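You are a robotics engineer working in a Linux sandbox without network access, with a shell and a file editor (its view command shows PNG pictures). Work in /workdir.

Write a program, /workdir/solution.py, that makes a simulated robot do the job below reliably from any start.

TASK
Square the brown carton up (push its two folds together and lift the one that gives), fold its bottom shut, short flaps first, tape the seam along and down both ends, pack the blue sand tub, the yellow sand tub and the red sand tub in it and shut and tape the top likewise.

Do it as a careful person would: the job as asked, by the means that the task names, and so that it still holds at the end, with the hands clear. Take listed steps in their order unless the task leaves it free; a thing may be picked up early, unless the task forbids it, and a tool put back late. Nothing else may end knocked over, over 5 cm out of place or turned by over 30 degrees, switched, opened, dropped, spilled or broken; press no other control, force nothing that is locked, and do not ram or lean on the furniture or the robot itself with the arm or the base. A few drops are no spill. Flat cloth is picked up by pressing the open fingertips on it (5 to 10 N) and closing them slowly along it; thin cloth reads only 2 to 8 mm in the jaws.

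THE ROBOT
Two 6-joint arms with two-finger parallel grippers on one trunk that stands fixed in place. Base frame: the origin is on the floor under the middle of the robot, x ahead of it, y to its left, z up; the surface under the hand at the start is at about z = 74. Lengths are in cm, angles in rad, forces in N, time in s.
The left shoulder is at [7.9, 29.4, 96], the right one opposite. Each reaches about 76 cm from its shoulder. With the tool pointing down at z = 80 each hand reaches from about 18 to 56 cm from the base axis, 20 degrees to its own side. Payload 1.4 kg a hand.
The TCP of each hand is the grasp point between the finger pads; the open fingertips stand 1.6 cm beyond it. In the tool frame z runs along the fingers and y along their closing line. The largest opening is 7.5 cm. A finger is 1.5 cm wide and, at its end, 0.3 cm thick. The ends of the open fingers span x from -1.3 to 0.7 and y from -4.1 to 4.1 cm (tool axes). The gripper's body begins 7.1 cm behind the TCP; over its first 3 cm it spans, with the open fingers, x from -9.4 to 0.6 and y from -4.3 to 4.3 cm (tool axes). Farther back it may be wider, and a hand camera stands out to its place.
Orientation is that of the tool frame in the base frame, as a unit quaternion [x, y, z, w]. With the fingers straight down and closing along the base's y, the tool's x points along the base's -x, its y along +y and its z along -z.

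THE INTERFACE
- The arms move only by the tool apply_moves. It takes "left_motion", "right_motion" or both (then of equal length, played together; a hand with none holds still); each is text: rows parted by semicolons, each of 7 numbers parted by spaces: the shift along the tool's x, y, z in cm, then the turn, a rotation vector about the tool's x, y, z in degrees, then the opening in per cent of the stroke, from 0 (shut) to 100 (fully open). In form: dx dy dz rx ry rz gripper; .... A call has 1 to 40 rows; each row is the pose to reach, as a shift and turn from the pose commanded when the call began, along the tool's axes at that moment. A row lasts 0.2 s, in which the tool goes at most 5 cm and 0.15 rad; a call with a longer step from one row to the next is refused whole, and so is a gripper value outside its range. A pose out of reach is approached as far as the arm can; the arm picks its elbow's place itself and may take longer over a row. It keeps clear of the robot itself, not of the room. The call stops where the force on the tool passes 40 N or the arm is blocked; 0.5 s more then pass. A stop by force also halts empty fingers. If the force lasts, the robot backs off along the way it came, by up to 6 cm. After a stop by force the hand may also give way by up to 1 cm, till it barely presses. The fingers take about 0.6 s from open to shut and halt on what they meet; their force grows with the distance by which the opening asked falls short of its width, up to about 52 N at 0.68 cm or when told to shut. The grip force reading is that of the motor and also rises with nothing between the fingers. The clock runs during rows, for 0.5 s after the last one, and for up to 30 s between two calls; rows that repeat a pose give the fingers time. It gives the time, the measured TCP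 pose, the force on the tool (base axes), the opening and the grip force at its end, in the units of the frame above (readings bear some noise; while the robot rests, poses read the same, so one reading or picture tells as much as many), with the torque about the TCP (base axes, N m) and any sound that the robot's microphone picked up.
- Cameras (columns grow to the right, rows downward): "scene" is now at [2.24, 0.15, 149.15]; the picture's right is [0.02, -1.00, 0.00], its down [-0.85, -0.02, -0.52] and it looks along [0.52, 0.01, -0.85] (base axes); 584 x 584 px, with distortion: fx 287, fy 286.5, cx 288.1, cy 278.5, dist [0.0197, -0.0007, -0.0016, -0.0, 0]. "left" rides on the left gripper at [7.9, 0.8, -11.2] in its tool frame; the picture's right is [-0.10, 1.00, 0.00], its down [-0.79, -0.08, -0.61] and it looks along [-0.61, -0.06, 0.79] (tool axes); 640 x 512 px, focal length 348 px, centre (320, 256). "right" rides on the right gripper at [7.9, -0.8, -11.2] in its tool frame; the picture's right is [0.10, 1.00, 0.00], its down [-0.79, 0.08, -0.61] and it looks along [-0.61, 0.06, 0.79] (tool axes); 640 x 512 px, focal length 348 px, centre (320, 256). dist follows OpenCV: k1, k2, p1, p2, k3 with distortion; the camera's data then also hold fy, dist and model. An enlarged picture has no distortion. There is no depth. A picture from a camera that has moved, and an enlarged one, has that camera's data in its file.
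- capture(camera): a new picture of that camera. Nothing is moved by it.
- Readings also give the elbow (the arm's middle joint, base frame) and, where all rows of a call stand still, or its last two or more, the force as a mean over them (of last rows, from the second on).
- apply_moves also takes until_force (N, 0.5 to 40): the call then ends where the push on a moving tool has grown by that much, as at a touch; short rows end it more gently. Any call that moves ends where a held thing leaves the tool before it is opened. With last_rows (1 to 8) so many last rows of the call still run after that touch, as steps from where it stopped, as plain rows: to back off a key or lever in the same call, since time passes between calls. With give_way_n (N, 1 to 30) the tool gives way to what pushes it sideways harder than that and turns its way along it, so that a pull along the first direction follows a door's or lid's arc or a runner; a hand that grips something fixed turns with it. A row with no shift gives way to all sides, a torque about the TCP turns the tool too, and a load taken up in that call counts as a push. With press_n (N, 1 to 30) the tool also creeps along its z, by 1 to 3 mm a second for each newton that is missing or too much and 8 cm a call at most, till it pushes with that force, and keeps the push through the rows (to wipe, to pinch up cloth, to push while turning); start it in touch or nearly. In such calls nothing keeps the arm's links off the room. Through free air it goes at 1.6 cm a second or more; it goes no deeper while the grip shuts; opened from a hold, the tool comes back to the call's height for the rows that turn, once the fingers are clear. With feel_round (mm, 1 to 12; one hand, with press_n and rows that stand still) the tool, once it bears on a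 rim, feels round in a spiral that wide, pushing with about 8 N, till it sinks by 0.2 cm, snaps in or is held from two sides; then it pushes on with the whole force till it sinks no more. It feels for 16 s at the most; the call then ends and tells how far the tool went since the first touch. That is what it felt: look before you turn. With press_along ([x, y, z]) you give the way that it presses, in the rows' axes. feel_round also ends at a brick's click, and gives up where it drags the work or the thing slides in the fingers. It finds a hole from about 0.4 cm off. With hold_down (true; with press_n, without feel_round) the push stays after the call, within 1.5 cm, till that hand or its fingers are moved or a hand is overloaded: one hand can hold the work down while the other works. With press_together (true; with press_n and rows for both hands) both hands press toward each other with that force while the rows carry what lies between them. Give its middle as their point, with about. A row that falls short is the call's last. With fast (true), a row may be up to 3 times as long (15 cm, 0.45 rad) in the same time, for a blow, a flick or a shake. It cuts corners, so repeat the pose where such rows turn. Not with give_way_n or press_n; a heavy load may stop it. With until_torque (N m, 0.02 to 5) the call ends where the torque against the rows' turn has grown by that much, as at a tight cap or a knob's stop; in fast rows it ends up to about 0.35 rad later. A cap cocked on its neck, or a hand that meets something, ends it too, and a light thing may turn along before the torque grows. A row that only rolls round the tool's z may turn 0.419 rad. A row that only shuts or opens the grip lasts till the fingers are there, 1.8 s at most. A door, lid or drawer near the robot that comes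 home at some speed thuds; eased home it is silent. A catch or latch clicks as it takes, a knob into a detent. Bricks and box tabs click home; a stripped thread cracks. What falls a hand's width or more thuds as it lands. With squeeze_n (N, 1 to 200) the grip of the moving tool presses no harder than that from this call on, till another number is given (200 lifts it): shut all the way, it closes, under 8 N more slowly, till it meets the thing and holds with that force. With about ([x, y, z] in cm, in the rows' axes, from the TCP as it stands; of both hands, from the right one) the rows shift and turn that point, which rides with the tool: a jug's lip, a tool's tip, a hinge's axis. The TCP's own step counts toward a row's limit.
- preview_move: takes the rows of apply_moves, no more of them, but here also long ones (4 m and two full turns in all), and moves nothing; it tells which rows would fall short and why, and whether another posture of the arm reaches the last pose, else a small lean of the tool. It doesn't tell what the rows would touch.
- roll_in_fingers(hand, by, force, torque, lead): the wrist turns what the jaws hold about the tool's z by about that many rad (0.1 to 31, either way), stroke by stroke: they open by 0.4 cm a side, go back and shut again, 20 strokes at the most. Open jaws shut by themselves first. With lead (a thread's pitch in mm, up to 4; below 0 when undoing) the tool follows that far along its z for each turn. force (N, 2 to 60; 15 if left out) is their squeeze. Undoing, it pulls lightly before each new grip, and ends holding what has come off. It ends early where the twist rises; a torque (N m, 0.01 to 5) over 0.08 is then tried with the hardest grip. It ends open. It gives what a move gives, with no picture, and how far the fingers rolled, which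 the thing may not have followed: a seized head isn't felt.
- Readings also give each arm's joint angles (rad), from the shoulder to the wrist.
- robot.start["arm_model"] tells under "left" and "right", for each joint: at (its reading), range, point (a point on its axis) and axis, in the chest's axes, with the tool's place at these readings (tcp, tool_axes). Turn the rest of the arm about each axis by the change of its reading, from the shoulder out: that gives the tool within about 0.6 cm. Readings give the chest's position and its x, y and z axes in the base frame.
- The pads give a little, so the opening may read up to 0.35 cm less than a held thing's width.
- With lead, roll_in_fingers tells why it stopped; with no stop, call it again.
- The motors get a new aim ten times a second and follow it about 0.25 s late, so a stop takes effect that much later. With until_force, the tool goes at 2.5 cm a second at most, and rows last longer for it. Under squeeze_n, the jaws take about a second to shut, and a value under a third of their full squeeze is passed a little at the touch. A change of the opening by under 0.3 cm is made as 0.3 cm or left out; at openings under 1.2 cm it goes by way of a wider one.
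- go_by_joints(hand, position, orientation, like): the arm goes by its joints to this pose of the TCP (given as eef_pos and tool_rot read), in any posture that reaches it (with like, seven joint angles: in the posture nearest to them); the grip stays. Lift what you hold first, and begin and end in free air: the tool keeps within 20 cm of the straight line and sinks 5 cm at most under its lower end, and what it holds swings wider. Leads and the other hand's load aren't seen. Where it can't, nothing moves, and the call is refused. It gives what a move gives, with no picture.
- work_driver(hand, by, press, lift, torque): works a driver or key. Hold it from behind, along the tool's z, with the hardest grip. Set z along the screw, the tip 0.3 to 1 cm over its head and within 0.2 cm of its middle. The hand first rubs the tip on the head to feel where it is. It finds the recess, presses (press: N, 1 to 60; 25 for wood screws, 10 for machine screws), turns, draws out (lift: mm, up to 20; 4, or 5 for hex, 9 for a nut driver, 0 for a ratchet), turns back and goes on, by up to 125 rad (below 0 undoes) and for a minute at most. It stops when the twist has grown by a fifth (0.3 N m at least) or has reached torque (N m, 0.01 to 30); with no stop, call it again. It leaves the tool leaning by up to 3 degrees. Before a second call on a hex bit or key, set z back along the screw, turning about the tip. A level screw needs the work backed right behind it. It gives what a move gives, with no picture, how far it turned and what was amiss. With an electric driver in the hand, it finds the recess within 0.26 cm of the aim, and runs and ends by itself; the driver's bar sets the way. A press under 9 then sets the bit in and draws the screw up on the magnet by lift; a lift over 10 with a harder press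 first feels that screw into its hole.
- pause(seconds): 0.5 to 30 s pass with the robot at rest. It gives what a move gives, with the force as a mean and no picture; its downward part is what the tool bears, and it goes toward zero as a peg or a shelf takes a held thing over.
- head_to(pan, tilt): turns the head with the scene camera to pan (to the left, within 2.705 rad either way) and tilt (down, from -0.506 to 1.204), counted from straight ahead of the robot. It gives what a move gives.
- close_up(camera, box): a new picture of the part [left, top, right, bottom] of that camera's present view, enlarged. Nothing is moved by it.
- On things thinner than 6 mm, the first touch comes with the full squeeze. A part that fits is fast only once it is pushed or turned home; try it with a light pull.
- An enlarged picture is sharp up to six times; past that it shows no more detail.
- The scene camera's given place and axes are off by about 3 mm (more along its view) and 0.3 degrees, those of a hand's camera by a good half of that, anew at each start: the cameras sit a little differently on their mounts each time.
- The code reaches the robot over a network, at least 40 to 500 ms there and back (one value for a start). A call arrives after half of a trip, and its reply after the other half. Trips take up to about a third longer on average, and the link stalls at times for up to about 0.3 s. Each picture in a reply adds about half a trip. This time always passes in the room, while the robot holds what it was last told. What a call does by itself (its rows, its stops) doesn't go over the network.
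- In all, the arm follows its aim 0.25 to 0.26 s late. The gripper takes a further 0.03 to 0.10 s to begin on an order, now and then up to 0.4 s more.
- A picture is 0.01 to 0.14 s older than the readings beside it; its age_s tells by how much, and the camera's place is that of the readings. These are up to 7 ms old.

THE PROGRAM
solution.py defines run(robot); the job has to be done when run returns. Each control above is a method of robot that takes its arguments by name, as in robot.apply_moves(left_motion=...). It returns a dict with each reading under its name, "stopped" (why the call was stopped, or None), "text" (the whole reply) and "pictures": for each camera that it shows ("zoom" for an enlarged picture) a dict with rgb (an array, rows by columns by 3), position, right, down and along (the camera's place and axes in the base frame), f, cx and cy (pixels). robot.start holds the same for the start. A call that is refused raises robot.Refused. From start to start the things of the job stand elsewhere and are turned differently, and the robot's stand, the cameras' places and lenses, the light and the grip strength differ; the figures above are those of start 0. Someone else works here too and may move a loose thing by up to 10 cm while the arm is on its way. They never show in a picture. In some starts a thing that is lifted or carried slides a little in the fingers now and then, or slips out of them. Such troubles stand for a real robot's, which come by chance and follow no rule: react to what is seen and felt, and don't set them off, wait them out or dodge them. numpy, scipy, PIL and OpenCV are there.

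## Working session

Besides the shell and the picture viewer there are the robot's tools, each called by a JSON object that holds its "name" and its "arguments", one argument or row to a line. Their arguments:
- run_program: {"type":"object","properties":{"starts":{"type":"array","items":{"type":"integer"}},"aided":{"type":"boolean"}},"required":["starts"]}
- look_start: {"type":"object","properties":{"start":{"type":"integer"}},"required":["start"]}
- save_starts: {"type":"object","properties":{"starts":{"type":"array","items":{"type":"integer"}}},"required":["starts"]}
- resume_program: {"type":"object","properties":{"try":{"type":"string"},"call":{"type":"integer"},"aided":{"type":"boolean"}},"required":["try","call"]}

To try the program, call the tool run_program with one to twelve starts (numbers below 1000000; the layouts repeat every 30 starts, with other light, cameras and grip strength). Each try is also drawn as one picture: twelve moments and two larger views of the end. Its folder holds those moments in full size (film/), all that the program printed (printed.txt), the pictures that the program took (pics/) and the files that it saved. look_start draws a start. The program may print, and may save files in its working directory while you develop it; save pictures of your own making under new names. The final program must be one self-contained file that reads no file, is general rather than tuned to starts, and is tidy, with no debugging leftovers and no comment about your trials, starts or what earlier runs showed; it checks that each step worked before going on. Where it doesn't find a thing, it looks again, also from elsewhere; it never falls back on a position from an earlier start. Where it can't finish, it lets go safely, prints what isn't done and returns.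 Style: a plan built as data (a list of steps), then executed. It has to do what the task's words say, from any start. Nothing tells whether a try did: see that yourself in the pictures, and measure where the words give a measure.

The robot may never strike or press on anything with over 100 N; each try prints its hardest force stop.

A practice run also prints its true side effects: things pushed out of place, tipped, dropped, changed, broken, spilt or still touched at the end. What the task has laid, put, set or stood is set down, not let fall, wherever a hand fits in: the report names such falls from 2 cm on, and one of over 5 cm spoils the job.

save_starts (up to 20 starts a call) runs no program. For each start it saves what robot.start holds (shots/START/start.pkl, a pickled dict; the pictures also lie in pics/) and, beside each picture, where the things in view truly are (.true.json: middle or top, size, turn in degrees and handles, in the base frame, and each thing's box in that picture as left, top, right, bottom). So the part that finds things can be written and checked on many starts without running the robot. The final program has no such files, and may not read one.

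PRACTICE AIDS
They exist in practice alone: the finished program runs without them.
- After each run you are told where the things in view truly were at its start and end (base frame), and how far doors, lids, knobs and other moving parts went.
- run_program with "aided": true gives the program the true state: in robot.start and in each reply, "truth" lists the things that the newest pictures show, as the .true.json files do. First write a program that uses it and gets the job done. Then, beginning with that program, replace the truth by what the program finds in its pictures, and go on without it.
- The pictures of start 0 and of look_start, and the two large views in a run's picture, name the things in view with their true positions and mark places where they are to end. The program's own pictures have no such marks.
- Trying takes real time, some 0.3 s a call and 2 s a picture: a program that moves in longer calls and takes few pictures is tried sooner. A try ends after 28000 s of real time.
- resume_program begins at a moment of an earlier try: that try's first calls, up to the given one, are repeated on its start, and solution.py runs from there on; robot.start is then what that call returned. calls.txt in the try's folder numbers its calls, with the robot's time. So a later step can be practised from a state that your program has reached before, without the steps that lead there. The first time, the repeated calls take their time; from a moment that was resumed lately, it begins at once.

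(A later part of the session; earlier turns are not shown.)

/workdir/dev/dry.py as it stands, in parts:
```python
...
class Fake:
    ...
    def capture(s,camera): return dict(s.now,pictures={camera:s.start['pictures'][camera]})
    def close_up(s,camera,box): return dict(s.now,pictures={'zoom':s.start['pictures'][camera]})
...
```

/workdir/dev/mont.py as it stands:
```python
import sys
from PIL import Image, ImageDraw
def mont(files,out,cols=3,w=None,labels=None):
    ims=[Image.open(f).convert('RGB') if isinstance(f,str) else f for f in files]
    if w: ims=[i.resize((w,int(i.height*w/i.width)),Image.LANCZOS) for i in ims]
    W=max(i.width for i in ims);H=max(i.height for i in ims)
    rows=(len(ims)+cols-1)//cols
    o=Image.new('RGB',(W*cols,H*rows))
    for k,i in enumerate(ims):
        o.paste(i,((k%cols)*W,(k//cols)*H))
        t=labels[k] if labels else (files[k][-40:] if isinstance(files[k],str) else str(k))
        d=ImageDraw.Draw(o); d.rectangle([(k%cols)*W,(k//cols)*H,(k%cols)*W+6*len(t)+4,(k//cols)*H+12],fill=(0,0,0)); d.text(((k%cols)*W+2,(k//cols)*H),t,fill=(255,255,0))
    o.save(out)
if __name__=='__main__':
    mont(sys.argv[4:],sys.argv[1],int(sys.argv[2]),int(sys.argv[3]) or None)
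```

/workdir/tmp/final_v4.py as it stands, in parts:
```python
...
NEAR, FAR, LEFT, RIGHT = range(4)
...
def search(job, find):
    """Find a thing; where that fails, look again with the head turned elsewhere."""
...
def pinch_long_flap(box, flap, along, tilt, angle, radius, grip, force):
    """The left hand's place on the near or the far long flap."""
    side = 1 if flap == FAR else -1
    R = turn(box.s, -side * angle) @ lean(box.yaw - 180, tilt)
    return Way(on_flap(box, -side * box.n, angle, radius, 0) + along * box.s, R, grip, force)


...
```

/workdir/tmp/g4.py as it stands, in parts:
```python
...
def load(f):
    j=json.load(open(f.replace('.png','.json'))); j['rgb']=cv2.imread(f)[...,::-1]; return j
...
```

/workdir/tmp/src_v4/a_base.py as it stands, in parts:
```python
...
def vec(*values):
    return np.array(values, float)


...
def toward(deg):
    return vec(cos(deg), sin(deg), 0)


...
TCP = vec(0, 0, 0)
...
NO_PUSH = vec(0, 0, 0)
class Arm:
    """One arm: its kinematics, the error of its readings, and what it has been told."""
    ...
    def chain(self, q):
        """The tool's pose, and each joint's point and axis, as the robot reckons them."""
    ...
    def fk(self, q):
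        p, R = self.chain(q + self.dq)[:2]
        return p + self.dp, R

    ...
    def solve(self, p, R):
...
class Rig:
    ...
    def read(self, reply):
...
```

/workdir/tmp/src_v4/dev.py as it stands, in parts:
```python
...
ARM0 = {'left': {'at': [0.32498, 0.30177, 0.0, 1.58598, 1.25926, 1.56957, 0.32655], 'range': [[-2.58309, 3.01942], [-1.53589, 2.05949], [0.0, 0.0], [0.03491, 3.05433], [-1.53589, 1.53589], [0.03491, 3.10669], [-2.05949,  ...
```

{"name": "run_program", "arguments": {
  "starts": [257,227,254],
  "aided": true
}}

```text
start 257: the program ran to its end; ended at 1403 s after 638 calls; force stops 0; side effects: none; picture: runs/132_start257/film.png
truly, at the start (base frame, cm): blue sand tub middle [49.8, 7.0, 76.5], turned -88.0 degrees; brown carton inside top [49.9, -22.3, 81.8], turned -105.0 degrees; yellow sand tub middle [55.7, -0.9, 76.5], turned -51.0 degrees; red sand tub middle [58.8, 8.5, 76.5], turned -81.0 degrees; brown carton front bottom flap middle [45.7, -21.2, 74.2], turned to 0.0 degrees (shut 90.0, open 0.0); brown carton left bottom flap middle [47.0, -17.9, 74.8], turned to 0.0 degrees (shut 90.0, open 0.0); brown carton back bottom flap middle [41.7, -35.6, 75.1], turned to 0.0 degrees (shut 90.0, open 0.0); folded yellow t-shirt middle [56.8, 30.8, 77.1], turned -89.0 degrees; brown carton left wall middle [55.2, -20.1, 74.8], turned to 2.0 degrees (shut 90.0, open 0.0); folded yellow t-shirt middle [57.9, 30.1, 75.0], turned -91.0 degrees; brown carton back wall middle [50.3, -38.0, 75.1], turned to 178.0 degrees (shut 90.0, open 0.0); brown carton left top flap middle [63.3, -22.3, 74.8], turned to 0.0 degrees (shut 90.0, open 0.0); brown carton front top flap middle [62.8, -25.8, 74.2], turned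 to 0.0 degrees (shut 90.0, open 0.0)
truly, at the end (base frame, cm): brown carton middle [56.7, -19.7, 79.2], turned -50.0 degrees; red sand tub middle [54.8, -30.4, 76.8], turned -165.0 degrees; brown carton back wall middle [45.1, -29.8, 79.2], turned to 91.0 degrees (shut 90.0, open 0.0); brown carton back top flap middle [48.0, -27.3, 84.3], turned to 90.2 degrees (shut 90.0, open 0.0); folded yellow t-shirt middle [56.8, 30.8, 77.1], turned -89.0 degrees; brown carton left top flap middle [46.2, -19.1, 83.9], turned to 89.9 degrees (shut 90.0, open 0.0); brown carton right top flap middle [55.6, -30.4, 83.9], turned to 89.9 degrees (shut 90.0, open 0.0); brown carton back bottom flap middle [48.0, -27.3, 74.2], turned to 90.0 degrees (shut 90.0, open 0.0); folded yellow t-shirt middle [57.9, 30.1, 75.0], turned -91.0 degrees
truly, parts that move: brown carton front bottom flap turns from 90 (shut) to 0 (open) degrees: 0 at the start, -34.8 to 90.2 on the way, 90 at the end; brown carton left bottom flap turns from 90 (shut) to 0 (open) degrees: 0 at the start, 0 to 141 on the way, 89.7 at the end; brown carton back bottom flap turns from 90 (shut) to 0 (open) degrees: 0 at the start, -19.4 to 90.3 on the way, 90 at the end; brown carton left wall turns from 90 (shut) to 0 (open) degrees: 2 at the start, 2 to 135 on the way, 89 at the end; brown carton back wall turns from 90 (shut) to 0 (open) degrees: 178 at the start, 45 to 178 on the way, 91 at the end; brown carton left top flap turns from 90 (shut) to 0 (open) degrees: 0 at the start, 0 to 121 on the way, 89.9 at the end; brown carton front top flap turns from 90 (shut) to 0 (open) degrees: 0 at the start, -23.4 to 90.3 on the way, 90.2 at the end; brown carton right bottom flap turns from 90 (shut) to 0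 (open) degrees: -0 at the start, -0 to 150.3 on the way, 89.7 at the end
The carton is packed and taped.

start 227: the program ran to its end; ended at 1304 s after 622 calls; force stops 0; side effects: none; picture: runs/132_start227/film.png
truly, at the start (base frame, cm): blue sand tub middle [49.8, 7.0, 76.5], turned -88.0 degrees; brown carton inside top [49.9, -22.3, 81.8], turned -105.0 degrees; yellow sand tub middle [55.7, -0.9, 76.5], turned -51.0 degrees; red sand tub middle [58.8, 8.5, 76.5], turned -81.0 degrees; brown carton front bottom flap middle [45.7, -21.2, 74.2], turned to 0.0 degrees (shut 90.0, open 0.0); brown carton left bottom flap middle [47.0, -17.9, 74.8], turned to 0.0 degrees (shut 90.0, open 0.0); brown carton back bottom flap middle [41.7, -35.6, 75.1], turned to 0.0 degrees (shut 90.0, open 0.0); brown carton left wall middle [55.2, -20.1, 74.8], turned to 2.0 degrees (shut 90.0, open 0.0); brown carton back wall middle [50.3, -38.0, 75.1], turned to 178.0 degrees (shut 90.0, open 0.0); folded yellow t-shirt middle [56.8, 30.8, 77.1], turned -89.0 degrees; brown carton left top flap middle [63.3, -22.3, 74.8], turned to 0.0 degrees (shut 90.0, open 0.0); brown carton front top flap middle [62.8, -25.8, 74.2], turned to 0.0 degrees (shut 90.0, open 0.0); folded yellow t-shirt middle [57.9, 30.1, 75.0], turned -91.0 degrees; brown carton back top flap middle [58.9, -40.3, 75.1], turned to 0.0 degrees (shut 90.0, open 0.0); order tray middle [55.2, 4.0, 74.6], turned -69.0 degrees
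truly, at the end (base frame, cm): brown carton middle [56.2, -19.5, 79.2], turned -48.0 degrees; red sand tub middle [54.5, -30.2, 76.8], turned -161.0 degrees; brown carton back wall middle [44.8, -29.8, 79.2], turned to 90.3 degrees (shut 90.0, open 0.0); brown carton back top flap middle [47.6, -27.2, 84.3], turned to 90.2 degrees (shut 90.0, open 0.0); folded yellow t-shirt middle [56.8, 30.8, 77.1], turned -89.0 degrees; brown carton left top flap middle [45.6, -19.1, 83.9], turned to 89.9 degrees (shut 90.0, open 0.0); brown carton right top flap middle [55.4, -30.1, 83.9], turned to 89.9 degrees (shut 90.0, open 0.0); brown carton back bottom flap middle [47.6, -27.2, 74.2], turned to 90.0 degrees (shut 90.0, open 0.0); folded yellow t-shirt middle [57.9, 30.1, 75.0], turned -91.0 degrees; brown carton left wall middle [43.0, -16.3, 79.2], turned to 89.7 degrees (shut 90.0, open 0.0)
truly, parts that move: brown carton front bottom flap turns from 90 (shut) to 0 (open) degrees: 0 at the start, -34.7 to 90.2 on the way, 90 at the end; brown carton left bottom flap turns from 90 (shut) to 0 (open) degrees: 0 at the start, 0 to 139.9 on the way, 89.7 at the end; brown carton back bottom flap turns from 90 (shut) to 0 (open) degrees: 0 at the start, -19.4 to 90.3 on the way, 90 at the end; brown carton left wall turns from 90 (shut) to 0 (open) degrees: 2 at the start, 2 to 135 on the way, 89.7 at the end; brown carton back wall turns from 90 (shut) to 0 (open) degrees: 178 at the start, 45 to 178 on the way, 90.3 at the end; brown carton left top flap turns from 90 (shut) to 0 (open) degrees: 0 at the start, 0 to 123.8 on the way, 89.9 at the end; brown carton front top flap turns from 90 (shut) to 0 (open) degrees: 0 at the start, -23.2 to 90.3 on the way, 90.3 at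 the end; brown carton back top flap turns from 90 (shut) to 0 (open) degrees: 0 at the start, -33.9 to 90.3 on the way, 90.2 at the end
The carton is packed and taped.

start 254: the program ran to its end; ended at 1372 s after 607 calls; force stops 0; side effects: none; picture: runs/132_start254/film.png
truly, at the start (base frame, cm): blue sand tub middle [49.5, 3.7, 76.5], turned -109.0 degrees; brown carton inside top [47.0, -26.0, 81.8], turned -90.0 degrees; yellow sand tub middle [52.3, -5.7, 76.5], turned -71.0 degrees; red sand tub middle [58.5, 2.0, 76.5], turned -102.0 degrees; brown carton left bottom flap middle [43.0, -22.5, 74.8], turned to 0.0 degrees (shut 90.0, open 0.0); brown carton front bottom flap middle [42.6, -26.0, 74.2], turned to 0.0 degrees (shut 90.0, open 0.0); brown carton back bottom flap middle [42.6, -41.0, 75.1], turned to 0.0 degrees (shut 90.0, open 0.0); brown carton left wall middle [51.5, -22.5, 74.8], turned to 2.0 degrees (shut 90.0, open 0.0); folded yellow t-shirt middle [51.8, 25.8, 77.1], turned -89.0 degrees; folded yellow t-shirt middle [52.9, 25.1, 75.0], turned -91.0 degrees; brown carton back wall middle [51.5, -41.0, 75.1], turned to 178.0 degrees (shut 90.0, open 0.0); brown carton left top flap middle [60.0, -22.5, 74.8], turned to 0.0 degrees (shut 90.0, open 0.0); brown carton front top flap middle [60.4, -26.0, 74.2], turned to 0.0 degrees (shut 90.0, open 0.0); order tray middle [53.5, -1.0, 74.6], turned -90.0 degrees; brown carton back top flap middle [60.4, -41.0, 75.1], turned to 0.0 degrees (shut 90.0, open 0.0); white dish middle [72.5, 28.0, 75.1], turned -90.0 degrees
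truly, at the end (base frame, cm): brown carton middle [53.4, -21.5, 79.2], turned -51.0 degrees; blue sand tub middle [47.8, -26.0, 76.4], turned -111.0 degrees; yellow sand tub middle [42.8, -21.9, 76.8], turned 38.0 degrees; red sand tub middle [51.1, -32.3, 76.8], turned -173.0 degrees; brown carton back wall middle [41.7, -31.5, 79.2], turned to 91.3 degrees (shut 90.0, open 0.0); brown carton back top flap middle [44.7, -29.1, 84.3], turned to 90.2 degrees (shut 90.0, open 0.0); brown carton right top flap middle [52.2, -32.2, 83.9], turned to 89.9 degrees (shut 90.0, open 0.0); folded yellow t-shirt middle [51.8, 25.8, 77.1], turned -89.0 degrees; brown carton left top flap middle [43.0, -20.7, 83.9], turned to 89.9 degrees (shut 90.0, open 0.0); brown carton back bottom flap middle [44.7, -29.1, 74.2], turned to 90.0 degrees (shut 90.0, open 0.0); folded yellow t-shirt middle [52.9, 25.1, 75.0], turned -91.0 degrees; brown carton right wall middle [54.7, -35.2, 79.2], turned to 88.7 degrees (shut 90.0, open 0.0); brown carton front top flap middle [50.5, -23.9, 84.3], turned to 90.2 degrees (shut 90.0, open 0.0); brown carton left wall middle [40.5, -17.8, 79.2], turned to 88.7 degrees (shut 90.0, open 0.0)
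truly, parts that move: brown carton left bottom flap turns from 90 (shut) to 0 (open) degrees: 0 at the start, 0 to 144.8 on the way, 89.7 at the end; brown carton front bottom flap turns from 90 (shut) to 0 (open) degrees: 0 at the start, -35 to 90.3 on the way, 90 at the end; brown carton back bottom flap turns from 90 (shut) to 0 (open) degrees: 0 at the start, -20.5 to 90.3 on the way, 90 at the end; brown carton left wall turns from 90 (shut) to 0 (open) degrees: 2 at the start, 2 to 135 on the way, 88.7 at the end; brown carton back wall turns from 90 (shut) to 0 (open) degrees: 178 at the start, 45 to 178 on the way, 91.3 at the end; brown carton left top flap turns from 90 (shut) to 0 (open) degrees: 0 at the start, 0 to 129 on the way, 89.9 at the end; brown carton front top flap turns from 90 (shut) to 0 (open) degrees: 0 at the start, -22.8 to 90.3 on the way, 90.2 at the end; brown carton back top flap turns from 90 (shut) to 0 (open) degrees: 0 at the start, -34.6 to 90.3 on the way, 90.2 at the end
The carton is packed and taped.
```

```bash
cd /workdir && cp tmp/final_v4.py solution.py; for s in 257 227; do echo "#### $s"; grep -n "SPOTS" runs/132_start$s/log.txt; awk '/^== .* fold the far (top|bottom) flap/{p=1} /^== .* lay the gun/{p=0} p' runs/132_start$s/log.txt | cut -c1-210; done
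```

```text
#### 257
16:SPOTS 40.2 -90.5 (57.2 -20.7 74.0) (50.7 -20.8 74.0) (51.2 -23.2 74.0)
== 9 fold the far bottom flap
   BOX bottom up (49.3 -20.3 99.3 88.4 40.0 -4.0 88.0 88.0) misfit 0.03 err (0.1 0.1 0.0) yaw 0.2 skew 89
   ANG Bbf=-5 Btf=2 Bw=91 fbf=45 ftf=2 lbf=87 ltf=0 lw=89 rbf=91 rtf=-0 rw=89 [41.6, -21.6, 86.6] -81.0 90
t492 l (54.7 -3.0 98.2) e(-0.1 0.2 0.0) w4.2 
   OFF 0.22
   CONFIRM (0.0 -0.0 0.1 -0.4) misfit 0.05 gain 0.00
t494 l (55.7 -9.7 96.5) e(-0.1 0.2 0.2) w4.2 
t496 l (55.7 -9.7 96.5) e(0.0 0.1 0.2) w0.3 
t503 l (50.7 -10.5 92.2) e(-0.1 -0.1 0.7) F(0.0 0.0 -5.0)lag 6.6*0.45 w0.3 
   ANG Bbf=80 Btf=1 Bw=92 fbf=44 ftf=-1 lbf=89 ltf=0 lw=88 rbf=91 rtf=-0 rw=88 [41.9, -21.6, 86.7] -83.0 90
t516 l (49.4 -3.8 95.9) e(-0.0 -0.1 -0.2) w3.0 
t520 l (22.0 42.0 97.0) e(0.2 0.0 0.0) w3.0 
   OFF 0.22
   BOX bottom up (49.6 -20.9 98.1 86.5 40.0 48.0 88.0 88.0) misfit 0.04 err (-0.1 0.0 0.0) yaw 0.0 skew 88
   ANG Bbf=46 Btf=1 Bw=92 fbf=44 ftf=0 lbf=88 ltf=0 lw=88 rbf=91 rtf=-0 rw=88 [42.0, -21.7, 86.6] -82.0 90
MARK 9 520.5
== 23 fold the far top flap
   BOX upright (51.3 -21.0 100.0 91.5 44.0 -8.0 88.0 88.0) misfit 0.03 err (0.1 0.1 0.1) yaw -0.1 skew 87
   ANG Bbf=90 Btf=45 Bw=93 fbf=90 ftf=-9 lbf=90 ltf=84 lw=87 rbf=90 rtf=89 rw=87 [58.7, -19.4, 79.2] -80.0 90
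t1154 l (56.6 -3.5 90.9) e(0.2 0.2 0.1) w4.2 
   OFF 0.30
   CONFIRM (0.0 -0.0 0.0 -0.0) misfit 0.04 gain 0.00
t1156 l (57.6 -10.2 89.2) e(0.0 0.1 -0.0) w4.2 
t1158 l (57.6 -10.2 89.2) e(0.2 0.0 0.6) w0.3 
t1165 l (52.5 -11.1 85.0) e(-0.4 -0.4 0.6) F(0.0 0.0 -5.0)lag 6.6*0.45 w0.3 
   ANG Bbf=90 Btf=44 Bw=91 fbf=90 ftf=79 lbf=90 ltf=89 lw=89 rbf=90 rtf=89 rw=89 [59.3, -20.5, 79.3] -83.0 90
t1178 l (51.1 -4.5 88.6) e(0.0 -0.1 -0.3) w3.0 
t1183 l (22.0 42.0 97.0) e(0.2 -0.0 -0.1) w3.0 
   OFF 0.24
   BOX upright (52.0 -21.6 98.7 89.3 44.0 48.0 88.0 88.0) misfit 0.05 err (0.0 -0.0 0.1) yaw 0.2 skew 89
   ANG Bbf=90 Btf=44 Bw=91 fbf=90 ftf=46 lbf=90 ltf=87 lw=89 rbf=90 rtf=87 rw=89 [59.5, -20.4, 79.2] -82.0 90
MARK 23 1183.3
#### 227
16:SPOTS 40.2 -91.5 (57.2 -21.0 74.0) (50.7 -21.0 74.0) (51.2 -23.5 74.0)
== 9 fold the far bottom flap
   BOX bottom up (49.6 -21.1 101.0 89.6 40.0 -4.0 88.0 88.0) misfit 0.03 err (0.2 -0.1 0.0) yaw 0.0 skew 91
   ANG Bbf=-4 Btf=2 Bw=90 fbf=45 ftf=2 lbf=86 ltf=0 lw=90 rbf=89 rtf=-0 rw=90 [41.9, -22.5, 86.6] -79.0 90
t465 l (54.5 -3.6 98.2) e(-0.2 0.0 -0.1) w4.2 
   OFF 0.25
   CONFIRM (0.0 0.0 -0.1 -0.0) misfit 0.05 gain 0.00
t467 l (55.7 -10.3 96.5) e(-0.1 0.1 0.2) w4.2 
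t468 l (55.7 -10.3 96.5) e(-0.1 0.2 0.1) w0.3 
t475 l (50.7 -11.3 92.2) e(-0.1 -0.1 0.9) F(0.0 0.0 -5.0)lag 6.8*0.45 w0.3 
   ANG Bbf=78 Btf=1 Bw=91 fbf=44 ftf=-2 lbf=89 ltf=0 lw=89 rbf=89 rtf=-0 rw=89 [42.2, -22.4, 86.8] -81.0 89
t487 l (49.2 -4.6 95.9) e(0.0 -0.0 -0.4) w3.0 
t492 l (22.0 42.0 97.0) e(0.2 -0.1 -0.0) w3.0 
   OFF 0.23
   BOX bottom up (49.7 -21.6 100.3 88.0 40.0 48.0 88.0 88.0) misfit 0.04 err (-0.0 -0.2 0.0) yaw 0.5 skew 89
   ANG Bbf=45 Btf=1 Bw=91 fbf=44 ftf=1 lbf=87 ltf=0 lw=89 rbf=89 rtf=-0 rw=89 [42.1, -22.6, 86.6] -80.0 90
MARK 9 492.3
== 23 fold the far top flap
   BOX upright (50.2 -21.4 98.2 88.9 44.0 -8.0 88.0 88.0) misfit 0.03 err (0.1 -0.2 0.2) yaw -0.2 skew 90
   ANG Bbf=90 Btf=45 Bw=90 fbf=90 ftf=-8 lbf=90 ltf=86 lw=90 rbf=90 rtf=87 rw=90 [57.7, -20.0, 79.2] -82.0 90
t1095 l (56.1 -4.1 90.9) e(0.0 0.2 0.1) w4.2 
   OFF 0.24
   CONFIRM (0.0 -0.0 0.3 0.5) misfit 0.04 gain 0.00
t1097 l (56.9 -10.8 89.2) e(-0.1 0.1 0.3) w4.2 
t1098 l (56.9 -10.8 89.2) e(0.0 0.1 0.5) w0.3 
t1105 l (51.7 -11.6 85.0) e(-0.3 -0.3 0.4) F(0.0 0.0 -5.0)lag 6.6*0.50 w0.3 
   ANG Bbf=90 Btf=45 Bw=90 fbf=90 ftf=80 lbf=90 ltf=89 lw=90 rbf=90 rtf=89 rw=90 [58.4, -20.9, 79.3] -84.0 90
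t1118 l (50.6 -4.9 88.6) e(0.1 0.0 -0.3) w3.0 
t1123 l (22.0 42.0 97.0) e(0.1 -0.1 -0.0) w3.0 
   OFF 0.10
   BOX upright (50.9 -22.1 96.7 88.7 44.0 48.0 88.0 88.0) misfit 0.05 err (0.1 -0.3 0.2) yaw 0.0 skew 90
   ANG Bbf=90 Btf=45 Bw=90 fbf=90 ftf=46 lbf=90 ltf=87 lw=90 rbf=90 rtf=87 rw=90 [58.4, -20.8, 79.3] -83.0 90
MARK 23 1123.2
```

```bash
cd /workdir && cat > solution.py <<'E'
def run(robot):
    f = open('log.txt', 'w')
    print(robot.start.get('text'), file=f)
    r = robot.capture(camera='scene')
    r = robot.close_up(camera='scene', box=[232, 180, 372, 320])
    for t in r.get('truth') or []:
        print(t, file=f)
    robot.capture(camera='left')
E
```

```text
(no output)
```

{"name": "resume_program", "arguments": {
  "try": "131_start257",
  "call": 509,
  "aided": true
}}

```text
start 257: the program ran to its end; ended at 1155 s after 3 calls; force stops 0; side effects: sand carton front top is still touched; picture: runs/133_start257/film.png
truly, at the start (base frame, cm): blue sand tub middle [49.8, 7.0, 76.5], turned -88.0 degrees; brown carton inside top [49.9, -22.3, 81.8], turned -105.0 degrees; yellow sand tub middle [55.7, -0.9, 76.5], turned -51.0 degrees; red sand tub middle [58.8, 8.5, 76.5], turned -81.0 degrees; brown carton front bottom flap middle [45.7, -21.2, 74.2], turned to 0.0 degrees (shut 90.0, open 0.0); brown carton left bottom flap middle [47.0, -17.9, 74.8], turned to 0.0 degrees (shut 90.0, open 0.0); brown carton back bottom flap middle [41.7, -35.6, 75.1], turned to 0.0 degrees (shut 90.0, open 0.0); folded yellow t-shirt middle [56.8, 30.8, 77.1], turned -89.0 degrees; brown carton left wall middle [55.2, -20.1, 74.8], turned to 2.0 degrees (shut 90.0, open 0.0); folded yellow t-shirt middle [57.9, 30.1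, 75.0], turned -91.0 degrees; brown carton back wall middle [50.3, -38.0, 75.1], turned to 178.0 degrees (shut 90.0, open 0.0); brown carton left top flap middle [63.3, -22.3, 74.8], turned to 0.0 degrees (shut 90.0, open 0.0); brown carton front top flap middle [62.8, -25.8, 74.2], turned to 0.0 degrees (shut 90.0, open 0.0)
truly, at the end (base frame, cm): brown carton middle [57.9, -20.3, 79.2], turned -84.0 degrees; brown carton front top flap middle [58.5, -20.2, 88.1], turned to -8.0 degrees (shut 90.0, open 0.0); brown carton left top flap middle [49.6, -14.0, 84.3], turned to 84.9 degrees (shut 90.0, open 0.0); brown carton left wall middle [49.1, -10.2, 79.3], turned to 88.3 degrees (shut 90.0, open 0.0); brown carton back top flap middle [45.4, -22.1, 87.0], turned to 45.3 degrees (shut 90.0, open 0.0); brown carton right top flap middle [51.0, -28.7, 84.1], turned to 88.1 degrees (shut 90.0, open 0.0); brown carton back wall middle [42.7, -22.4, 79.3], turned to 91.7 degrees (shut 90.0, open 0.0); order tray middle [55.2, 4.0, 74.6], turned -69.0 degrees; brown carton back bottom flap middle [46.5, -22.0, 74.2], turned to 89.9 degrees (shut 90.0, open 0.0); brown carton right wall middle [51.5, -32.5, 79.3], turned to 88.3 degrees (shut 90.0, open 0.0); red tape gun middle [52.1, -50.9, 76.9], turned 51.0 degrees; green fabric paint middle [83.0, -42.0, 77.9], turned -90.0 degrees; folded yellow t-shirt middle [56.8, 30.8, 77.1], turned -89.0 degrees; folded yellow t-shirt middle [57.9, 30.1, 75.0], turned -91.0 degrees; candelabra leaflet middle [99.4, -25.5, 87.3], turned -90.0 degrees
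truly, parts that move: brown carton front bottom flap turns from 90 (shut) to 0 (open) degrees: 0 at the start, -34.8 to 90.1 on the way, 89.9 at the end; brown carton left bottom flap turns from 90 (shut) to 0 (open) degrees: 0 at the start, 0 to 139.8 on the way, 89.7 at the end; brown carton back bottom flap turns from 90 (shut) to 0 (open) degrees: 0 at the start, -20 to 90.3 on the way, 89.9 at the end; brown carton left wall turns from 90 (shut) to 0 (open) degrees: 2 at the start, 2 to 135 on the way, 88.3 at the end; brown carton back wall turns from 90 (shut) to 0 (open) degrees: 178 at the start, 45 to 178 on the way, 91.7 at the end; brown carton left top flap turns from 90 (shut) to 0 (open) degrees: 0 at the start, 0 to 125 on the way, 84.9 at the end; brown carton front top flap turns from 90 (shut) to 0 (open) degrees: 0 at the start, -22.9 to 24.4 on the way, -8 at the end; brown carton back top flap turns from 90 (shut) to 0 (open) degrees: 0 at the start, -33.8 to 79.9 on the way, 45.3 at the end
```

```bash
cd /workdir && cp tmp/final_v4.py solution.py; head -24 runs/133_start257/log.txt | cut -c1-250; ls runs/133_start257/pics | tail -6; P=runs/133_start257/pics; ./py dev/mont.py tmp/m.png 2 600 $(ls $P/*zoom.png | tail -1) $(ls $P/*left.png | tail -1)
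```

```text
time: 1153.5
left_eef_pos: [59.72, -11.24, 91.08]
left_tool_rot: [0.508, 0.595, -0.455, 0.425]
left_ft_force: [6.5, -2.5, 4.0]
left_mean force: [5.72, -2.59, 0.51]
left_wrist_torque: [0.13, -0.02, 0.13]
left_width: 0.0
left_grip_force: 39.2
left_joint angles: [0.452, 1.332, 0.0, 0.478, 0.213, 0.543, -0.281]
left_elbow: [30.9, 17.9, 102.33]
right_eef_pos: [19.58, -50.48, 98.69]
right_tool_rot: [0.371, 0.922, -0.05, 0.094]
right_ft_force: [0.9, 0.4, 0.8]
right_mean force: [1.44, -1.05, 0.55]
right_wrist_torque: [0.01, -0.03, -0.02]
right_width: 7.51
right_grip_force: 0.1
right_joint angles: [-0.963, -0.131, 0.0, 1.906, 1.155, 1.552, -0.197]
right_elbow: [5.19, -28.82, 122.23]
left joints allow a turn about the tool's z of: [1.745, 0.0]
chest position: [-0.02, 0.02, 96.02]
chest axes: [[1.0, 0.0, 0.0001], [0.0, 1.0, -0.0001], [-0.0001, 0.0001, 1.0]]
head pan, tilt: [-0.353, 0.949]
{'name': 'brown carton', 'centre': [57.9, -20.3, 79.2], 'size': [22.0, 10.1, 0.4], 'yaw': -84.0, 'tilt': 90, 'foot_top_z': [74.2, 84.3]}
566_scene.json
566_scene.png
567_zoom.json
567_zoom.png
568_left.json
568_left.png
```

View /workdir/tmp/m.png

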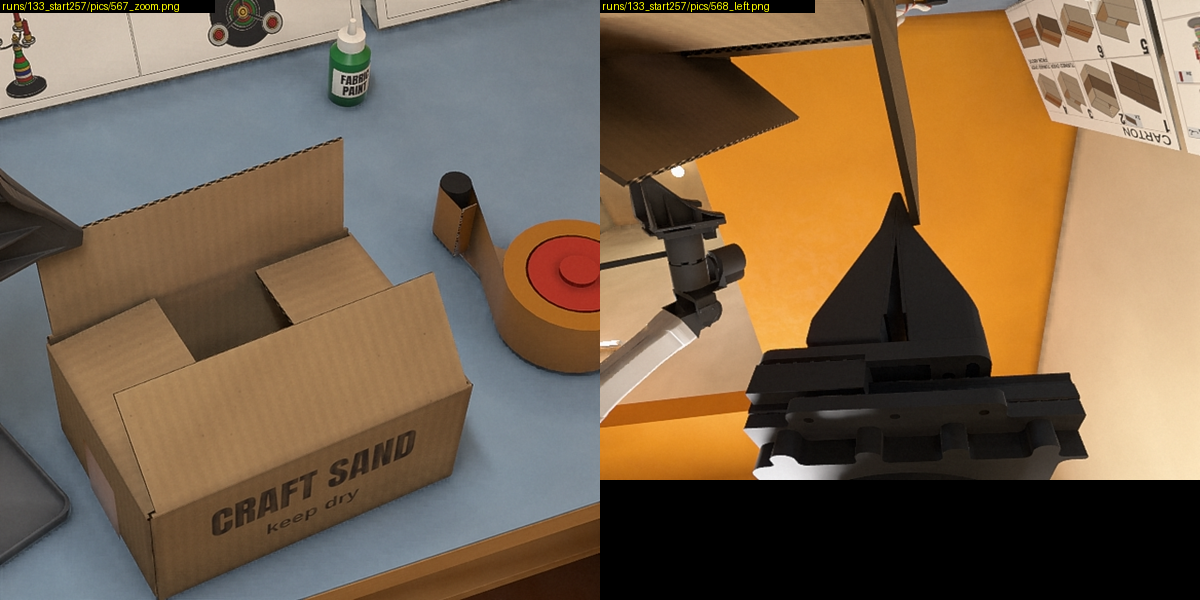

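```bash
cd /workdir && sed -n '60,260p' src/a_base.py | grep -v '#DEV'; sed -n '/    def play/,/    def travel/p' src/a_base.py | grep -v '#DEV' | head -70
```

```text
def level(p, z):
    return vec(p[0], p[1], z)


def turn(axis, deg):
    return Rotation.from_rotvec(unit(axis) * math.radians(deg)).as_matrix()


def rotvec(R):
    return Rotation.from_matrix(R).as_rotvec()


def blend(R0, R1, t):
    return R0 @ Rotation.from_rotvec(t * rotvec(R0.T @ R1)).as_matrix()


def frame(z, y):
    """Tool axes with the fingers along z, closing as nearly as can be along y."""
    z = unit(z)
    y = unit(y - z * np.dot(y, z))
    return np.column_stack([np.cross(y, z), y, z])


def lean(azimuth, tilt=0.0, roll=0.0):
    """Tool axes with the fingers tilted from straight down toward an azimuth."""
    return turn(Z, azimuth) @ turn(Y, -tilt) @ np.diag([-1.0, 1.0, -1.0]) @ turn(Z, roll)


class Block(namedtuple('Block', 'centre yaw half')):
    """An upright box that the arms keep clear of when they travel."""

    def gap(self, balls):
        d = np.abs((balls[:, :3] - self.centre) @ turn(Z, self.yaw)) - self.half
        return np.linalg.norm(np.maximum(d, 0), axis=1) + np.minimum(d.max(1), 0) - balls[:, 3]


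def ball_gap(a, b):
    return (np.linalg.norm(a[:, None, :3] - b[None, :, :3], axis=2) - a[:, None, 3] - b[None, :, 3]).min()


# ---------------------------------------------------------------- arms

TCP = vec(0, 0, 0)
TIP, TIP_EDGE = vec(-0.3, 0, 1.6), vec(0.7, 0, 1.6)
WRIST = vec(-4.4, 0, -16.6)
STRAIGHT_ELBOW = 0.3
YIELD = 0.15
SLACK, SLACK_PER_NEWTON = 5.2, 0.36
JOINT_STIFFNESS = vec(80, 80, 80, 10, 10, 10)
FINGER_BALLS = np.array([[-0.3, 0, 0.5, 1.1], [-1.2, 0, -2, 1.6], [-2.8, 0, -5, 2.4]])
HAND_BALLS = np.array([[x, y, -8.8, 2.6] for x in (-7.2, -4.4, -1.6) for y in (-2.6, 2.6)]
                      + [[-4.4, 0, -12.5, 3.4], [*WRIST, 3.6], [2, 0, -12.5, 1.2], [5, 0, -12.5, 1.2], [8.2, 0, -12, 1.9]])

ROOMY = vec(0.2, 0.2, 0.55, 0.2, 0.2, 0.2)
UPPER_ARM = 7
BODY = Block(vec(0, 0, 75), 0, vec(14, 36, 22)), Block(vec(0, 0, 125), 0, vec(9, 9, 30))

Way = namedtuple('Way', 'p R grip force', defaults=(None, None, None, None))
Way.__doc__ = 'Where the working point goes, the tool axes, the opening (%) and the push; None keeps what it was.'
NO_PUSH = vec(0, 0, 0)


class Arm:
    """One arm: its kinematics, the error of its readings, and what it has been told."""

    def __init__(self, name, model, chest):
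        self.name = name
        self.used = [i for i, axis in enumerate(model['axis']) if norm(axis) > 0.5]
        self.q0 = np.array(model['at'])[self.used]
        self.low, self.high = np.array(model['range'])[self.used].T
        self.low[2] = STRAIGHT_ELBOW
        self.points = np.array(model['point'])[self.used] + chest
        self.axes = np.array([unit(model['axis'][i]) for i in self.used])
        self.skews = [np.cross(np.eye(3), axis) for axis in self.axes]
        self.p0 = np.array(model['tcp']) + chest
        self.R0 = Rotation.from_matrix(np.array(model['tool_axes']).T).as_matrix()
        self.dq, self.dp = np.zeros(6), np.zeros(3)
        self.point = TIP
        self.release()
        self.q = self.width = self.command = self.aim = self.grip = self.camera = None
        self.force = self.last_push = NO_PUSH
        self.adrift, self.slack = False, SLACK

    def take(self, weight, weight_at, balls, put_back):
        """Note what the hand now holds, and how that can be set down safely."""
        self.weight, self.weight_at, self.held, self.put_back = weight, weight_at, balls, put_back

    def release(self):
        self.take(0.0, TCP, np.zeros((0, 4)), None)

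    def chain(self, q):
        """The tool's pose, and each joint's point and axis, as the robot reckons them."""
        R, shift, points, axes = np.eye(3), np.zeros(3), [], []
        for K, axis, p, d in zip(self.skews, self.axes, self.points, q - self.q0):
            points.append(R @ p + shift)
            axes.append(R @ axis)
            step = np.eye(3) + math.sin(d) * K + (1 - math.cos(d)) * K @ K
            shift = shift + R @ (p - step @ p)
            R = R @ step
        return R @ self.p0 + shift, R @ self.R0, np.array(points), np.array(axes)

    def fk(self, q):
        p, R = self.chain(q + self.dq)[:2]
        return p + self.dp, R

    def ik(self, p, R, q, true=True):
        """Joint angles for a TCP pose, and their margin to the limits (below 0: out of reach)."""
        dq, dp = (self.dq, self.dp) if true else (0, 0)
        for _ in range(40):
            p1, R1, points, axes = self.chain(q + dq)
            error = np.r_[(p - dp - p1) / 20, rotvec(R @ R1.T)]
            if np.abs(error).max() < 1e-4:
                break
            J = np.vstack([np.cross(axes, p1 - points).T / 20, axes.T])
            step = np.linalg.solve(J.T @ J + 1e-4 * np.eye(6), J.T @ error)
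            q = np.clip(q + step * min(1, 0.4 / np.abs(step).max()), self.low, self.high)
        miss = np.abs(error).max()
        return q, (min((q - self.low).min(), (self.high - q).min()) if miss < 3e-3 else -miss)

    def solve(self, p, R):
        wrist = p + R @ WRIST - self.points[0]
        swing = self.axes[0][2] * math.atan2(wrist[1], wrist[0])
        seeds = [self.q] + [vec(swing, *rest, 1.57, roll) for roll in (0, -1.5, 1.5)
                            for rest in ((0.5, 1.6, 0.5), (0.3, 2.2, -0.8))]
        best = None
        for seed in seeds:
            best = max(filter(None, (best, self.ik(p, R, seed))), key=lambda found: found[1])
            if best[1] > 0:
                break
        return best

    def closest(self, p, R, q):
        """Joint angles for a TCP pose. Near the joints' limits the working point keeps its place, and the tool turns a little."""
        q, margin = self.ik(p, R, q)
        low, high = self.low + (0.03, 0.03, 0.12, 0.03, 0.03, 0.03), self.high - 0.03
        if margin > 0 and (low < q).all() and (q < high).all():
            return q

        def misses(q):
            p1, R1 = self.fk(q)
            return np.r_[p1 - p + (R1 - R) @ self.point, 5 * rotvec(R1 @ R.T)]

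        fit = least_squares(misses, np.clip(q, low + 1e-6, high - 1e-6), bounds=(low, high))
        if norm(fit.fun) > 1.25:
            raise Trouble('the %s hand cannot reach its place' % self.name)
        return fit.x

    def ease(self, ways):
        """How well all these ways are within reach: the least margin to a joint's limit, as far as that matters."""
        return min(0.2, *(self.solve(way.p - way.R @ self.point, way.R)[1] for way in ways))

    def elbow(self, way):
        """How far the elbow is bent at a waypoint. A stretched arm keeps its height badly."""
        return self.solve(way.p - way.R @ self.point, way.R)[0][2]

    def sag(self, q, force):
        """How far the soft joints yield while the tool carries its load and pushes with this force."""
        p, R, points, axes = self.chain(q + self.dq)
        torque = np.cross(p + R @ self.point - points, -force) + np.cross(p + R @ self.weight_at - points, -self.weight * Z)
        return (torque * axes).sum(1) / 100 / JOINT_STIFFNESS

    def command_for(self, q, force):
        """The pose to command for a push. A hand that lags too far behind counts as blocked, so the push may be lessened."""
        place = self.fk(q)[0]
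        for share in np.linspace(1, 0.3, 15):
            p, R = self.chain(np.clip(q - self.sag(q, share * force), self.low + 0.01, self.high - 0.01))[:2]
            if norm(p - place) < self.slack + SLACK_PER_NEWTON * norm(share * force + self.weight * Z):
                break
        return p, R

    def balls(self, q, grip=None):
        """Spheres (x, y, z, radius) that cover the arm and what it holds."""
        p, R, points, axes = self.chain(q + self.dq)
        spread = vec(0, (self.grip if grip is None else grip) / 200 * STROKE, 0, 0)
        tool = np.vstack([FINGER_BALLS + spread, FINGER_BALLS - spread, HAND_BALLS, self.held])
        wrist, along = p + R @ WRIST, unit(points[3] - points[2])
        across = np.cross(axes[2], along)
        knee = points[2] + 6 * along + 5.5 * across * np.sign(across[2])
        parts = [np.c_[p + tool[:, :3] @ R.T, tool[:, 3]],
                 [[*(wrist + 6.3 * unit(points[4] - wrist)), 3.7], [*points[2], 6], [*(wrist + points[3]) / 2, 3.8]],
                 np.c_[np.linspace(knee, points[3], 7), np.full(7, 3.9)],
                 np.c_[np.linspace(points[1], points[2], UPPER_ARM), np.full(UPPER_ARM, 3.9)]]
        return np.vstack(parts) + np.r_[self.dp, 0]

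    def reckon_aim(self):
        """Work out from the command where the hand has been sent."""
        q = self.ik(*self.command, self.q, true=False)[0]
        self.aim = self.fk(q + self.sag(q, self.force))

    def settle(self):
        """At the start and after a stop, the arm is commanded to where it stood, which is about where it stands."""
        self.command, self.force, self.adrift = self.command_for(self.q, NO_PUSH), NO_PUSH, True
        self.reckon_aim()

    def at(self):
        """Where the working point is."""
        p, R = self.fk(self.q)
        return p + R @ self.point

    def play(self, rows, restarts):
        """Run through the rows. Where a hand counts as blocked though it is in its place, it goes on with a lighter push."""
        plans = self.divided({arm: self.commands(arm, ways) for arm, ways in rows.items()})
        count = max(map(len, plans.values()))
        for first in range(0, count, 40):
            reply = self.send({arm: plan[first:first + 40] for arm, plan in plans.items()})
            if reply['stopped'] or 'out of reach' in reply['text']:
                break
        else:
            return
        last = min(first + 40, count) - 1
        rest = {hand: [row for row, _ in plans[arm][last:]] if arm in plans else arm.way() for hand, arm in self.arms.items()}
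        astray = max(norm(arm.at() - arm.goal()) - 0.35 * norm(arm.force) for arm in plans)
        for arm in self.arms.values() if reply['stopped'] else plans:
            arm.settle()
        if not ('blocked' in (reply['stopped'] or '') and restarts and astray < 3):
            raise Trouble('a move was stopped: %s' % (reply['stopped'] or 'out of reach'))
        for arm in plans:
            arm.slack = max(arm.slack - 0.6, SLACK - 1.2)
        self.move(**rest, step=1.5, restarts=restarts - 1)

    def clearance(self, arm, q, other, grip=None):
        balls = arm.balls(q, grip)
        return min(ball_gap(balls, other) - 1, *(block.gap(balls).min() for block in self.blocks.values()),
                   *(block.gap(balls[:-UPPER_ARM]).min() for block in BODY))

    def route(self, arm, end, grip):
        """Joint waypoints from where the arm is to the end, clear of the blocks and of the robot itself."""
        start = arm.closest(*arm.aim, arm.q)
        other = next(a.balls(a.q) for a in self.arms.values() if a is not arm)
        ends = [(arm.fk(q)[0], self.clearance(arm, q, other, grip)) for q in (start, end)]

        def steps(a, b):
            return list(np.linspace(a, b, 2 + int(np.abs((b - a) * (3, 3, 2.5, 1.5, 1.2, 1)).max() / 0.16))[1:])

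        def is_clear(q):
            p = arm.fk(q)[0]
            need = min([3.5] + [gap - 0.4 + 0.3 * max(0, norm(p - at) - 2) for at, gap in ends])
            return self.clearance(arm, q, other, grip) > need

        def grow(paths, target):
            path = min(paths, key=lambda path: norm(path[-1] - target))
            whole = steps(path[-1], target)
            free = list(takewhile(is_clear, whole))
            paths.append(path + free)
            return len(free) == len(whole)

        chance = np.random.default_rng(0)
        trees = [[start]], [[end]]
        for k in range(500):
            if grow(trees[k % 2], trees[1 - k % 2][-1][-1]):
                break
            bend = chance.normal(0, min(0.2 + k / 100, 0.8), 6) * (0.7, 1, 1, 1, 0.7, 0.3)
            grow(trees[k % 2], np.clip(start + chance.uniform() * (end - start) + bend, arm.low + 0.2, arm.high - ROOMY))
        else:
            raise Trouble('there is no free way for the %s hand' % arm.name)
        path = trees[0][-1] + trees[1][-1][-2::-1]
        for _ in range(40 if k else 0):
            i, j = sorted(chance.integers(len(path), size=2))
            cut = steps(path[i], path[j])
            if len(cut) < j - i and all(map(is_clear, cut)):
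                path[i + 1:j + 1] = cut
        return path

    def travel(self, arm, way):
```

```bash
cd /workdir && cat > tmp/c1.py <<'E'
import pickle,numpy as np,ast,re
g={'__name__':'lib'}; exec(compile(open('tmp/final_v4.py').read(),'s','exec'),g); globals().update(g)
src=open('src/dev.py').read(); ARM0=eval(re.search(r'^ARM0 = (.*)$',src,re.M).group(1))
arm=Arm('left',ARM0['left'],vec(0,0,96))
tm,st=pickle.load(open('runs/132_start257/state_22.pkl','rb')); st=pickle.loads(st)
d=st['arms']['left']; arm.dq,arm.dp=d['dq'],d['dp']; print(np.round(arm.dq,3),np.round(arm.dp,2))
arm.point=TCP
q=np.array([0.452,1.332,0.478,0.213,0.543,-0.281]); arm.q=q
p,R=arm.fk(q); print('hand',np.round(p,1),np.round(R,2), 'raw',np.round(arm.chain(q)[0],1))
class B: pass
def box(x,y,yaw):
    b=B(); b.s=toward(yaw); b.n=toward(yaw-90); b.yaw=yaw; b.rim=vec(x,y,84.25); return b
for (x,y,yaw) in ((50.3,-21.3,96.5),(51.3,-21,100),(50.2,-21.4,98.2),(46.3,-20.5,97),(46.3,-18,97)):
  for tilt in (76,70,64,58):
    b=box(x,y,yaw); out=[]
    for a in (-5,30,84):
        w=pinch_long_flap(b,FAR,9.5,tilt,a,4.8,0,NO_PUSH)
        qq,m=arm.solve(w.p,w.R); out.append('%s m%.2f'%(np.round(qq,2),m))
        if a==-5: p0=w.p
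    print(x,y,yaw,tilt,np.round(p0,1),*out)
E
./py tmp/c1.py; sed -n '/    def travel/,/^class /p' src/a_base.py | grep -v '#DEV' | head -30
```

```text
[-0.007  0.02   0.007 -0.129  0.041  0.003] [-3.59  0.03  1.26]
hand [ 58.1 -11.2  92.3] [[-0.04  0.99  0.11]
 [ 0.19  0.11 -0.98]
 [-0.98 -0.02 -0.19]] raw [ 59.7 -11.2  91. ]
50.3 -21.3 96.5 76 [ 57.3 -10.9  89. ] [ 0.46  1.36  0.48  0.27  0.55 -0.3 ] m0.18 [ 0.53  1.01  1.31 -0.35  0.74 -0.76] m0.71 [ 0.61  1.19  1.56 -1.05  0.92 -1.49] m0.49
50.3 -21.3 96.5 70 [ 57.3 -10.9  89. ] [ 0.47  1.6   0.3   0.78  0.59 -0.42] m-0.05 [ 0.56  0.98  1.29 -0.2   0.84 -0.81] m0.81 [ 0.65  1.17  1.6  -1.05  1.06 -1.49] m0.48
50.3 -21.3 96.5 64 [ 57.3 -10.9  89. ] [ 0.48  1.58  0.3   1.04  0.65 -0.53] m-0.21 [ 0.58  0.96  1.25 -0.06  0.94 -0.85] m0.90 [ 0.69  1.16  1.61 -1.05  1.2  -1.49] m0.48
50.3 -21.3 96.5 58 [ 57.3 -10.9  89. ] [ 0.5   1.56  0.3   1.53  0.72 -0.61] m-0.62 [ 0.61  0.96  1.19  0.08  1.04 -0.88] m0.89 [ 0.72  1.15  1.62 -1.04  1.34 -1.49] m0.50
51.3 -21 100 76 [ 57.6 -10.2  89. ] [ 0.45  1.27  0.68  0.14  0.6  -0.25] m0.38 [ 0.53  1.    1.35 -0.39  0.81 -0.73] m0.77 [ 0.62  1.18  1.58 -1.06  0.99 -1.49] m0.48
51.3 -21 100 70 [ 57.6 -10.2  89. ] [ 0.46  1.46  0.3   0.59  0.64 -0.37] m-0.11 [ 0.56  0.97  1.32 -0.24  0.9  -0.78] m0.86 [ 0.66  1.17  1.6  -1.06  1.13 -1.49] m0.48
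51.3 -21 100 64 [ 57.6 -10.2  89. ] [ 0.48  1.53  0.3   0.92  0.69 -0.47] m-0.09 [ 0.58  0.95  1.28 -0.1   1.   -0.82] m0.96 [ 0.7   1.16  1.61 -1.05  1.27 -1.49] m0.48
51.3 -21 100 58 [ 57.6 -10.2  89. ] [ 0.49  1.63  0.3   1.51  0.76 -0.55] m-0.70 [ 0.61  0.95  1.21  0.04  1.1  -0.84] m0.91 [ 0.73  1.16  1.61 -1.03  1.42 -1.49] m0.50
50.2 -21.4 98.2 76 [ 56.9 -10.8  89. ] [ 0.46  1.27  0.68  0.15  0.58 -0.27] m0.38 [ 0.54  0.99  1.36 -0.39  0.78 -0.74] m0.75 [ 0.63  1.18  1.59 -1.07  0.97 -1.49] m0.47
50.2 -21.4 98.2 70 [ 56.9 -10.8  89. ] [ 0.47  1.49  0.3   0.64  0.62 -0.39] m-0.01 [ 0.57  0.96  1.33 -0.24  0.88 -0.79] m0.84 [ 0.66  1.16  1.62 -1.07  1.11 -1.49] m0.47
50.2 -21.4 98.2 64 [ 56.9 -10.8  89. ] [ 0.49  1.56  0.3   0.96  0.68 -0.49] m-0.10 [ 0.59  0.94  1.29 -0.1   0.98 -0.83] m0.94 [ 0.7   1.15  1.63 -1.06  1.25 -1.49] m0.47
50.2 -21.4 98.2 58 [ 56.9 -10.8  89. ] [ 0.5   1.47  0.3   1.38  0.74 -0.57] m-0.42 [ 0.62  0.94  1.23  0.04  1.08 -0.86] m0.93 [ 0.74  1.15  1.63 -1.05  1.39 -1.49] m0.49
46.3 -20.5 97 76 [ 53.2 -10.1  89. ] [ 0.47  1.07  1.09 -0.05  0.57 -0.27] m0.54 [ 0.56  0.88  1.58 -0.5   0.78 -0.74] m0.75 [ 0.65  1.11  1.78 -1.19  0.97 -1.49] m0.35
46.3 -20.5 97 70 [ 53.2 -10.1  89. ] [ 0.49  1.09  0.94  0.24  0.62 -0.4 ] m0.58 [ 0.59  0.84  1.56 -0.35  0.88 -0.79] m0.84 [ 0.69  1.1   1.8  -1.19  1.11 -1.49] m0.34
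46.3 -20.5 97 64 [ 53.2 -10.1  89. ] [ 0.5   1.15  0.72  0.53  0.67 -0.5 ] m0.42 [ 0.61  0.82  1.53 -0.21  0.98 -0.83] m0.94 [ 0.73  1.09  1.81 -1.18  1.26 -1.49] m0.35
46.3 -20.5 97 58 [ 53.2 -10.1  89. ] [ 0.52  1.37  0.3   0.94  0.74 -0.58] m-0.02 [ 0.64  0.81  1.47 -0.07  1.08 -0.85] m1.04 [ 0.77  1.08  1.81 -1.17  1.4  -1.49] m0.37
46.3 -18 97 76 [53.2 -7.6 89. ] [ 0.43  1.02  1.17 -0.06  0.53 -0.31] m0.50 [ 0.52  0.84  1.66 -0.53  0.74 -0.76] m0.70 [ 0.61  1.09  1.85 -1.24  0.92 -1.49] m0.29
46.3 -18 97 70 [53.2 -7.6 89. ] [ 0.45  1.03  1.04  0.22  0.58 -0.44] m0.55 [ 0.54  0.8   1.64 -0.38  0.84 -0.81] m0.80 [ 0.65  1.07  1.88 -1.25  1.07 -1.49] m0.29
46.3 -18 97 64 [53.2 -7.6 89. ] [ 0.46  1.08  0.85  0.5   0.65 -0.54] m0.55 [ 0.57  0.77  1.61 -0.24  0.94 -0.85] m0.90 [ 0.69  1.06  1.9  -1.24  1.21 -1.49] m0.29
46.3 -18 97 58 [53.2 -7.6 89. ] [ 0.48  1.19  0.57  0.79  0.71 -0.62] m0.27 [ 0.6   0.76  1.56 -0.1   1.04 -0.88] m1.01 [ 0.73  1.06  1.9  -1.23  1.36 -1.49] m0.31
    def travel(self, arm, way):
        """Take one hand through free air to a waypoint."""
        p = way.p - way.R @ arm.point
        end = arm.closest(p, way.R, arm.solve(p, way.R)[0])
        grip = arm.grip if way.grip is None else way.grip
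        poses = [arm.fk(q) for q in self.route(arm, end, grip)]
        self.move(**{arm.name: [Way(p + R @ arm.point, R, grip, NO_PUSH) for p, R in poses]}, step=4.2, swing=0.135)
        if arm.adrift or norm(arm.at() - arm.goal()) > 0.8:
            self.renew_command(arm)

    def renew_command(self, arm):
        """Rows only shift the last command. A move by joints sets it outright, so that it is known exactly again."""
        p, R = arm.command
        try:
            reply = self.robot.go_by_joints(hand=arm.name, position=p.tolist(), orientation=Rotation.from_matrix(R).as_quat().tolist(),
                                            like=np.insert(arm.q, 2, 0).tolist())
        except self.robot.Refused:
            return
        arm.adrift = bool(self.read(reply)['stopped'])

    def wait(self, seconds):
        self.read(self.robot.pause(seconds=seconds))

    def look(self, camera='scene'):
        view = View(self.read(self.robot.capture(camera=camera))['pictures'][camera])
        if camera == 'scene':
            self.scene = view
        else:
            arm = self.arms[camera]
            p, R = arm.fk(arm.q)
```

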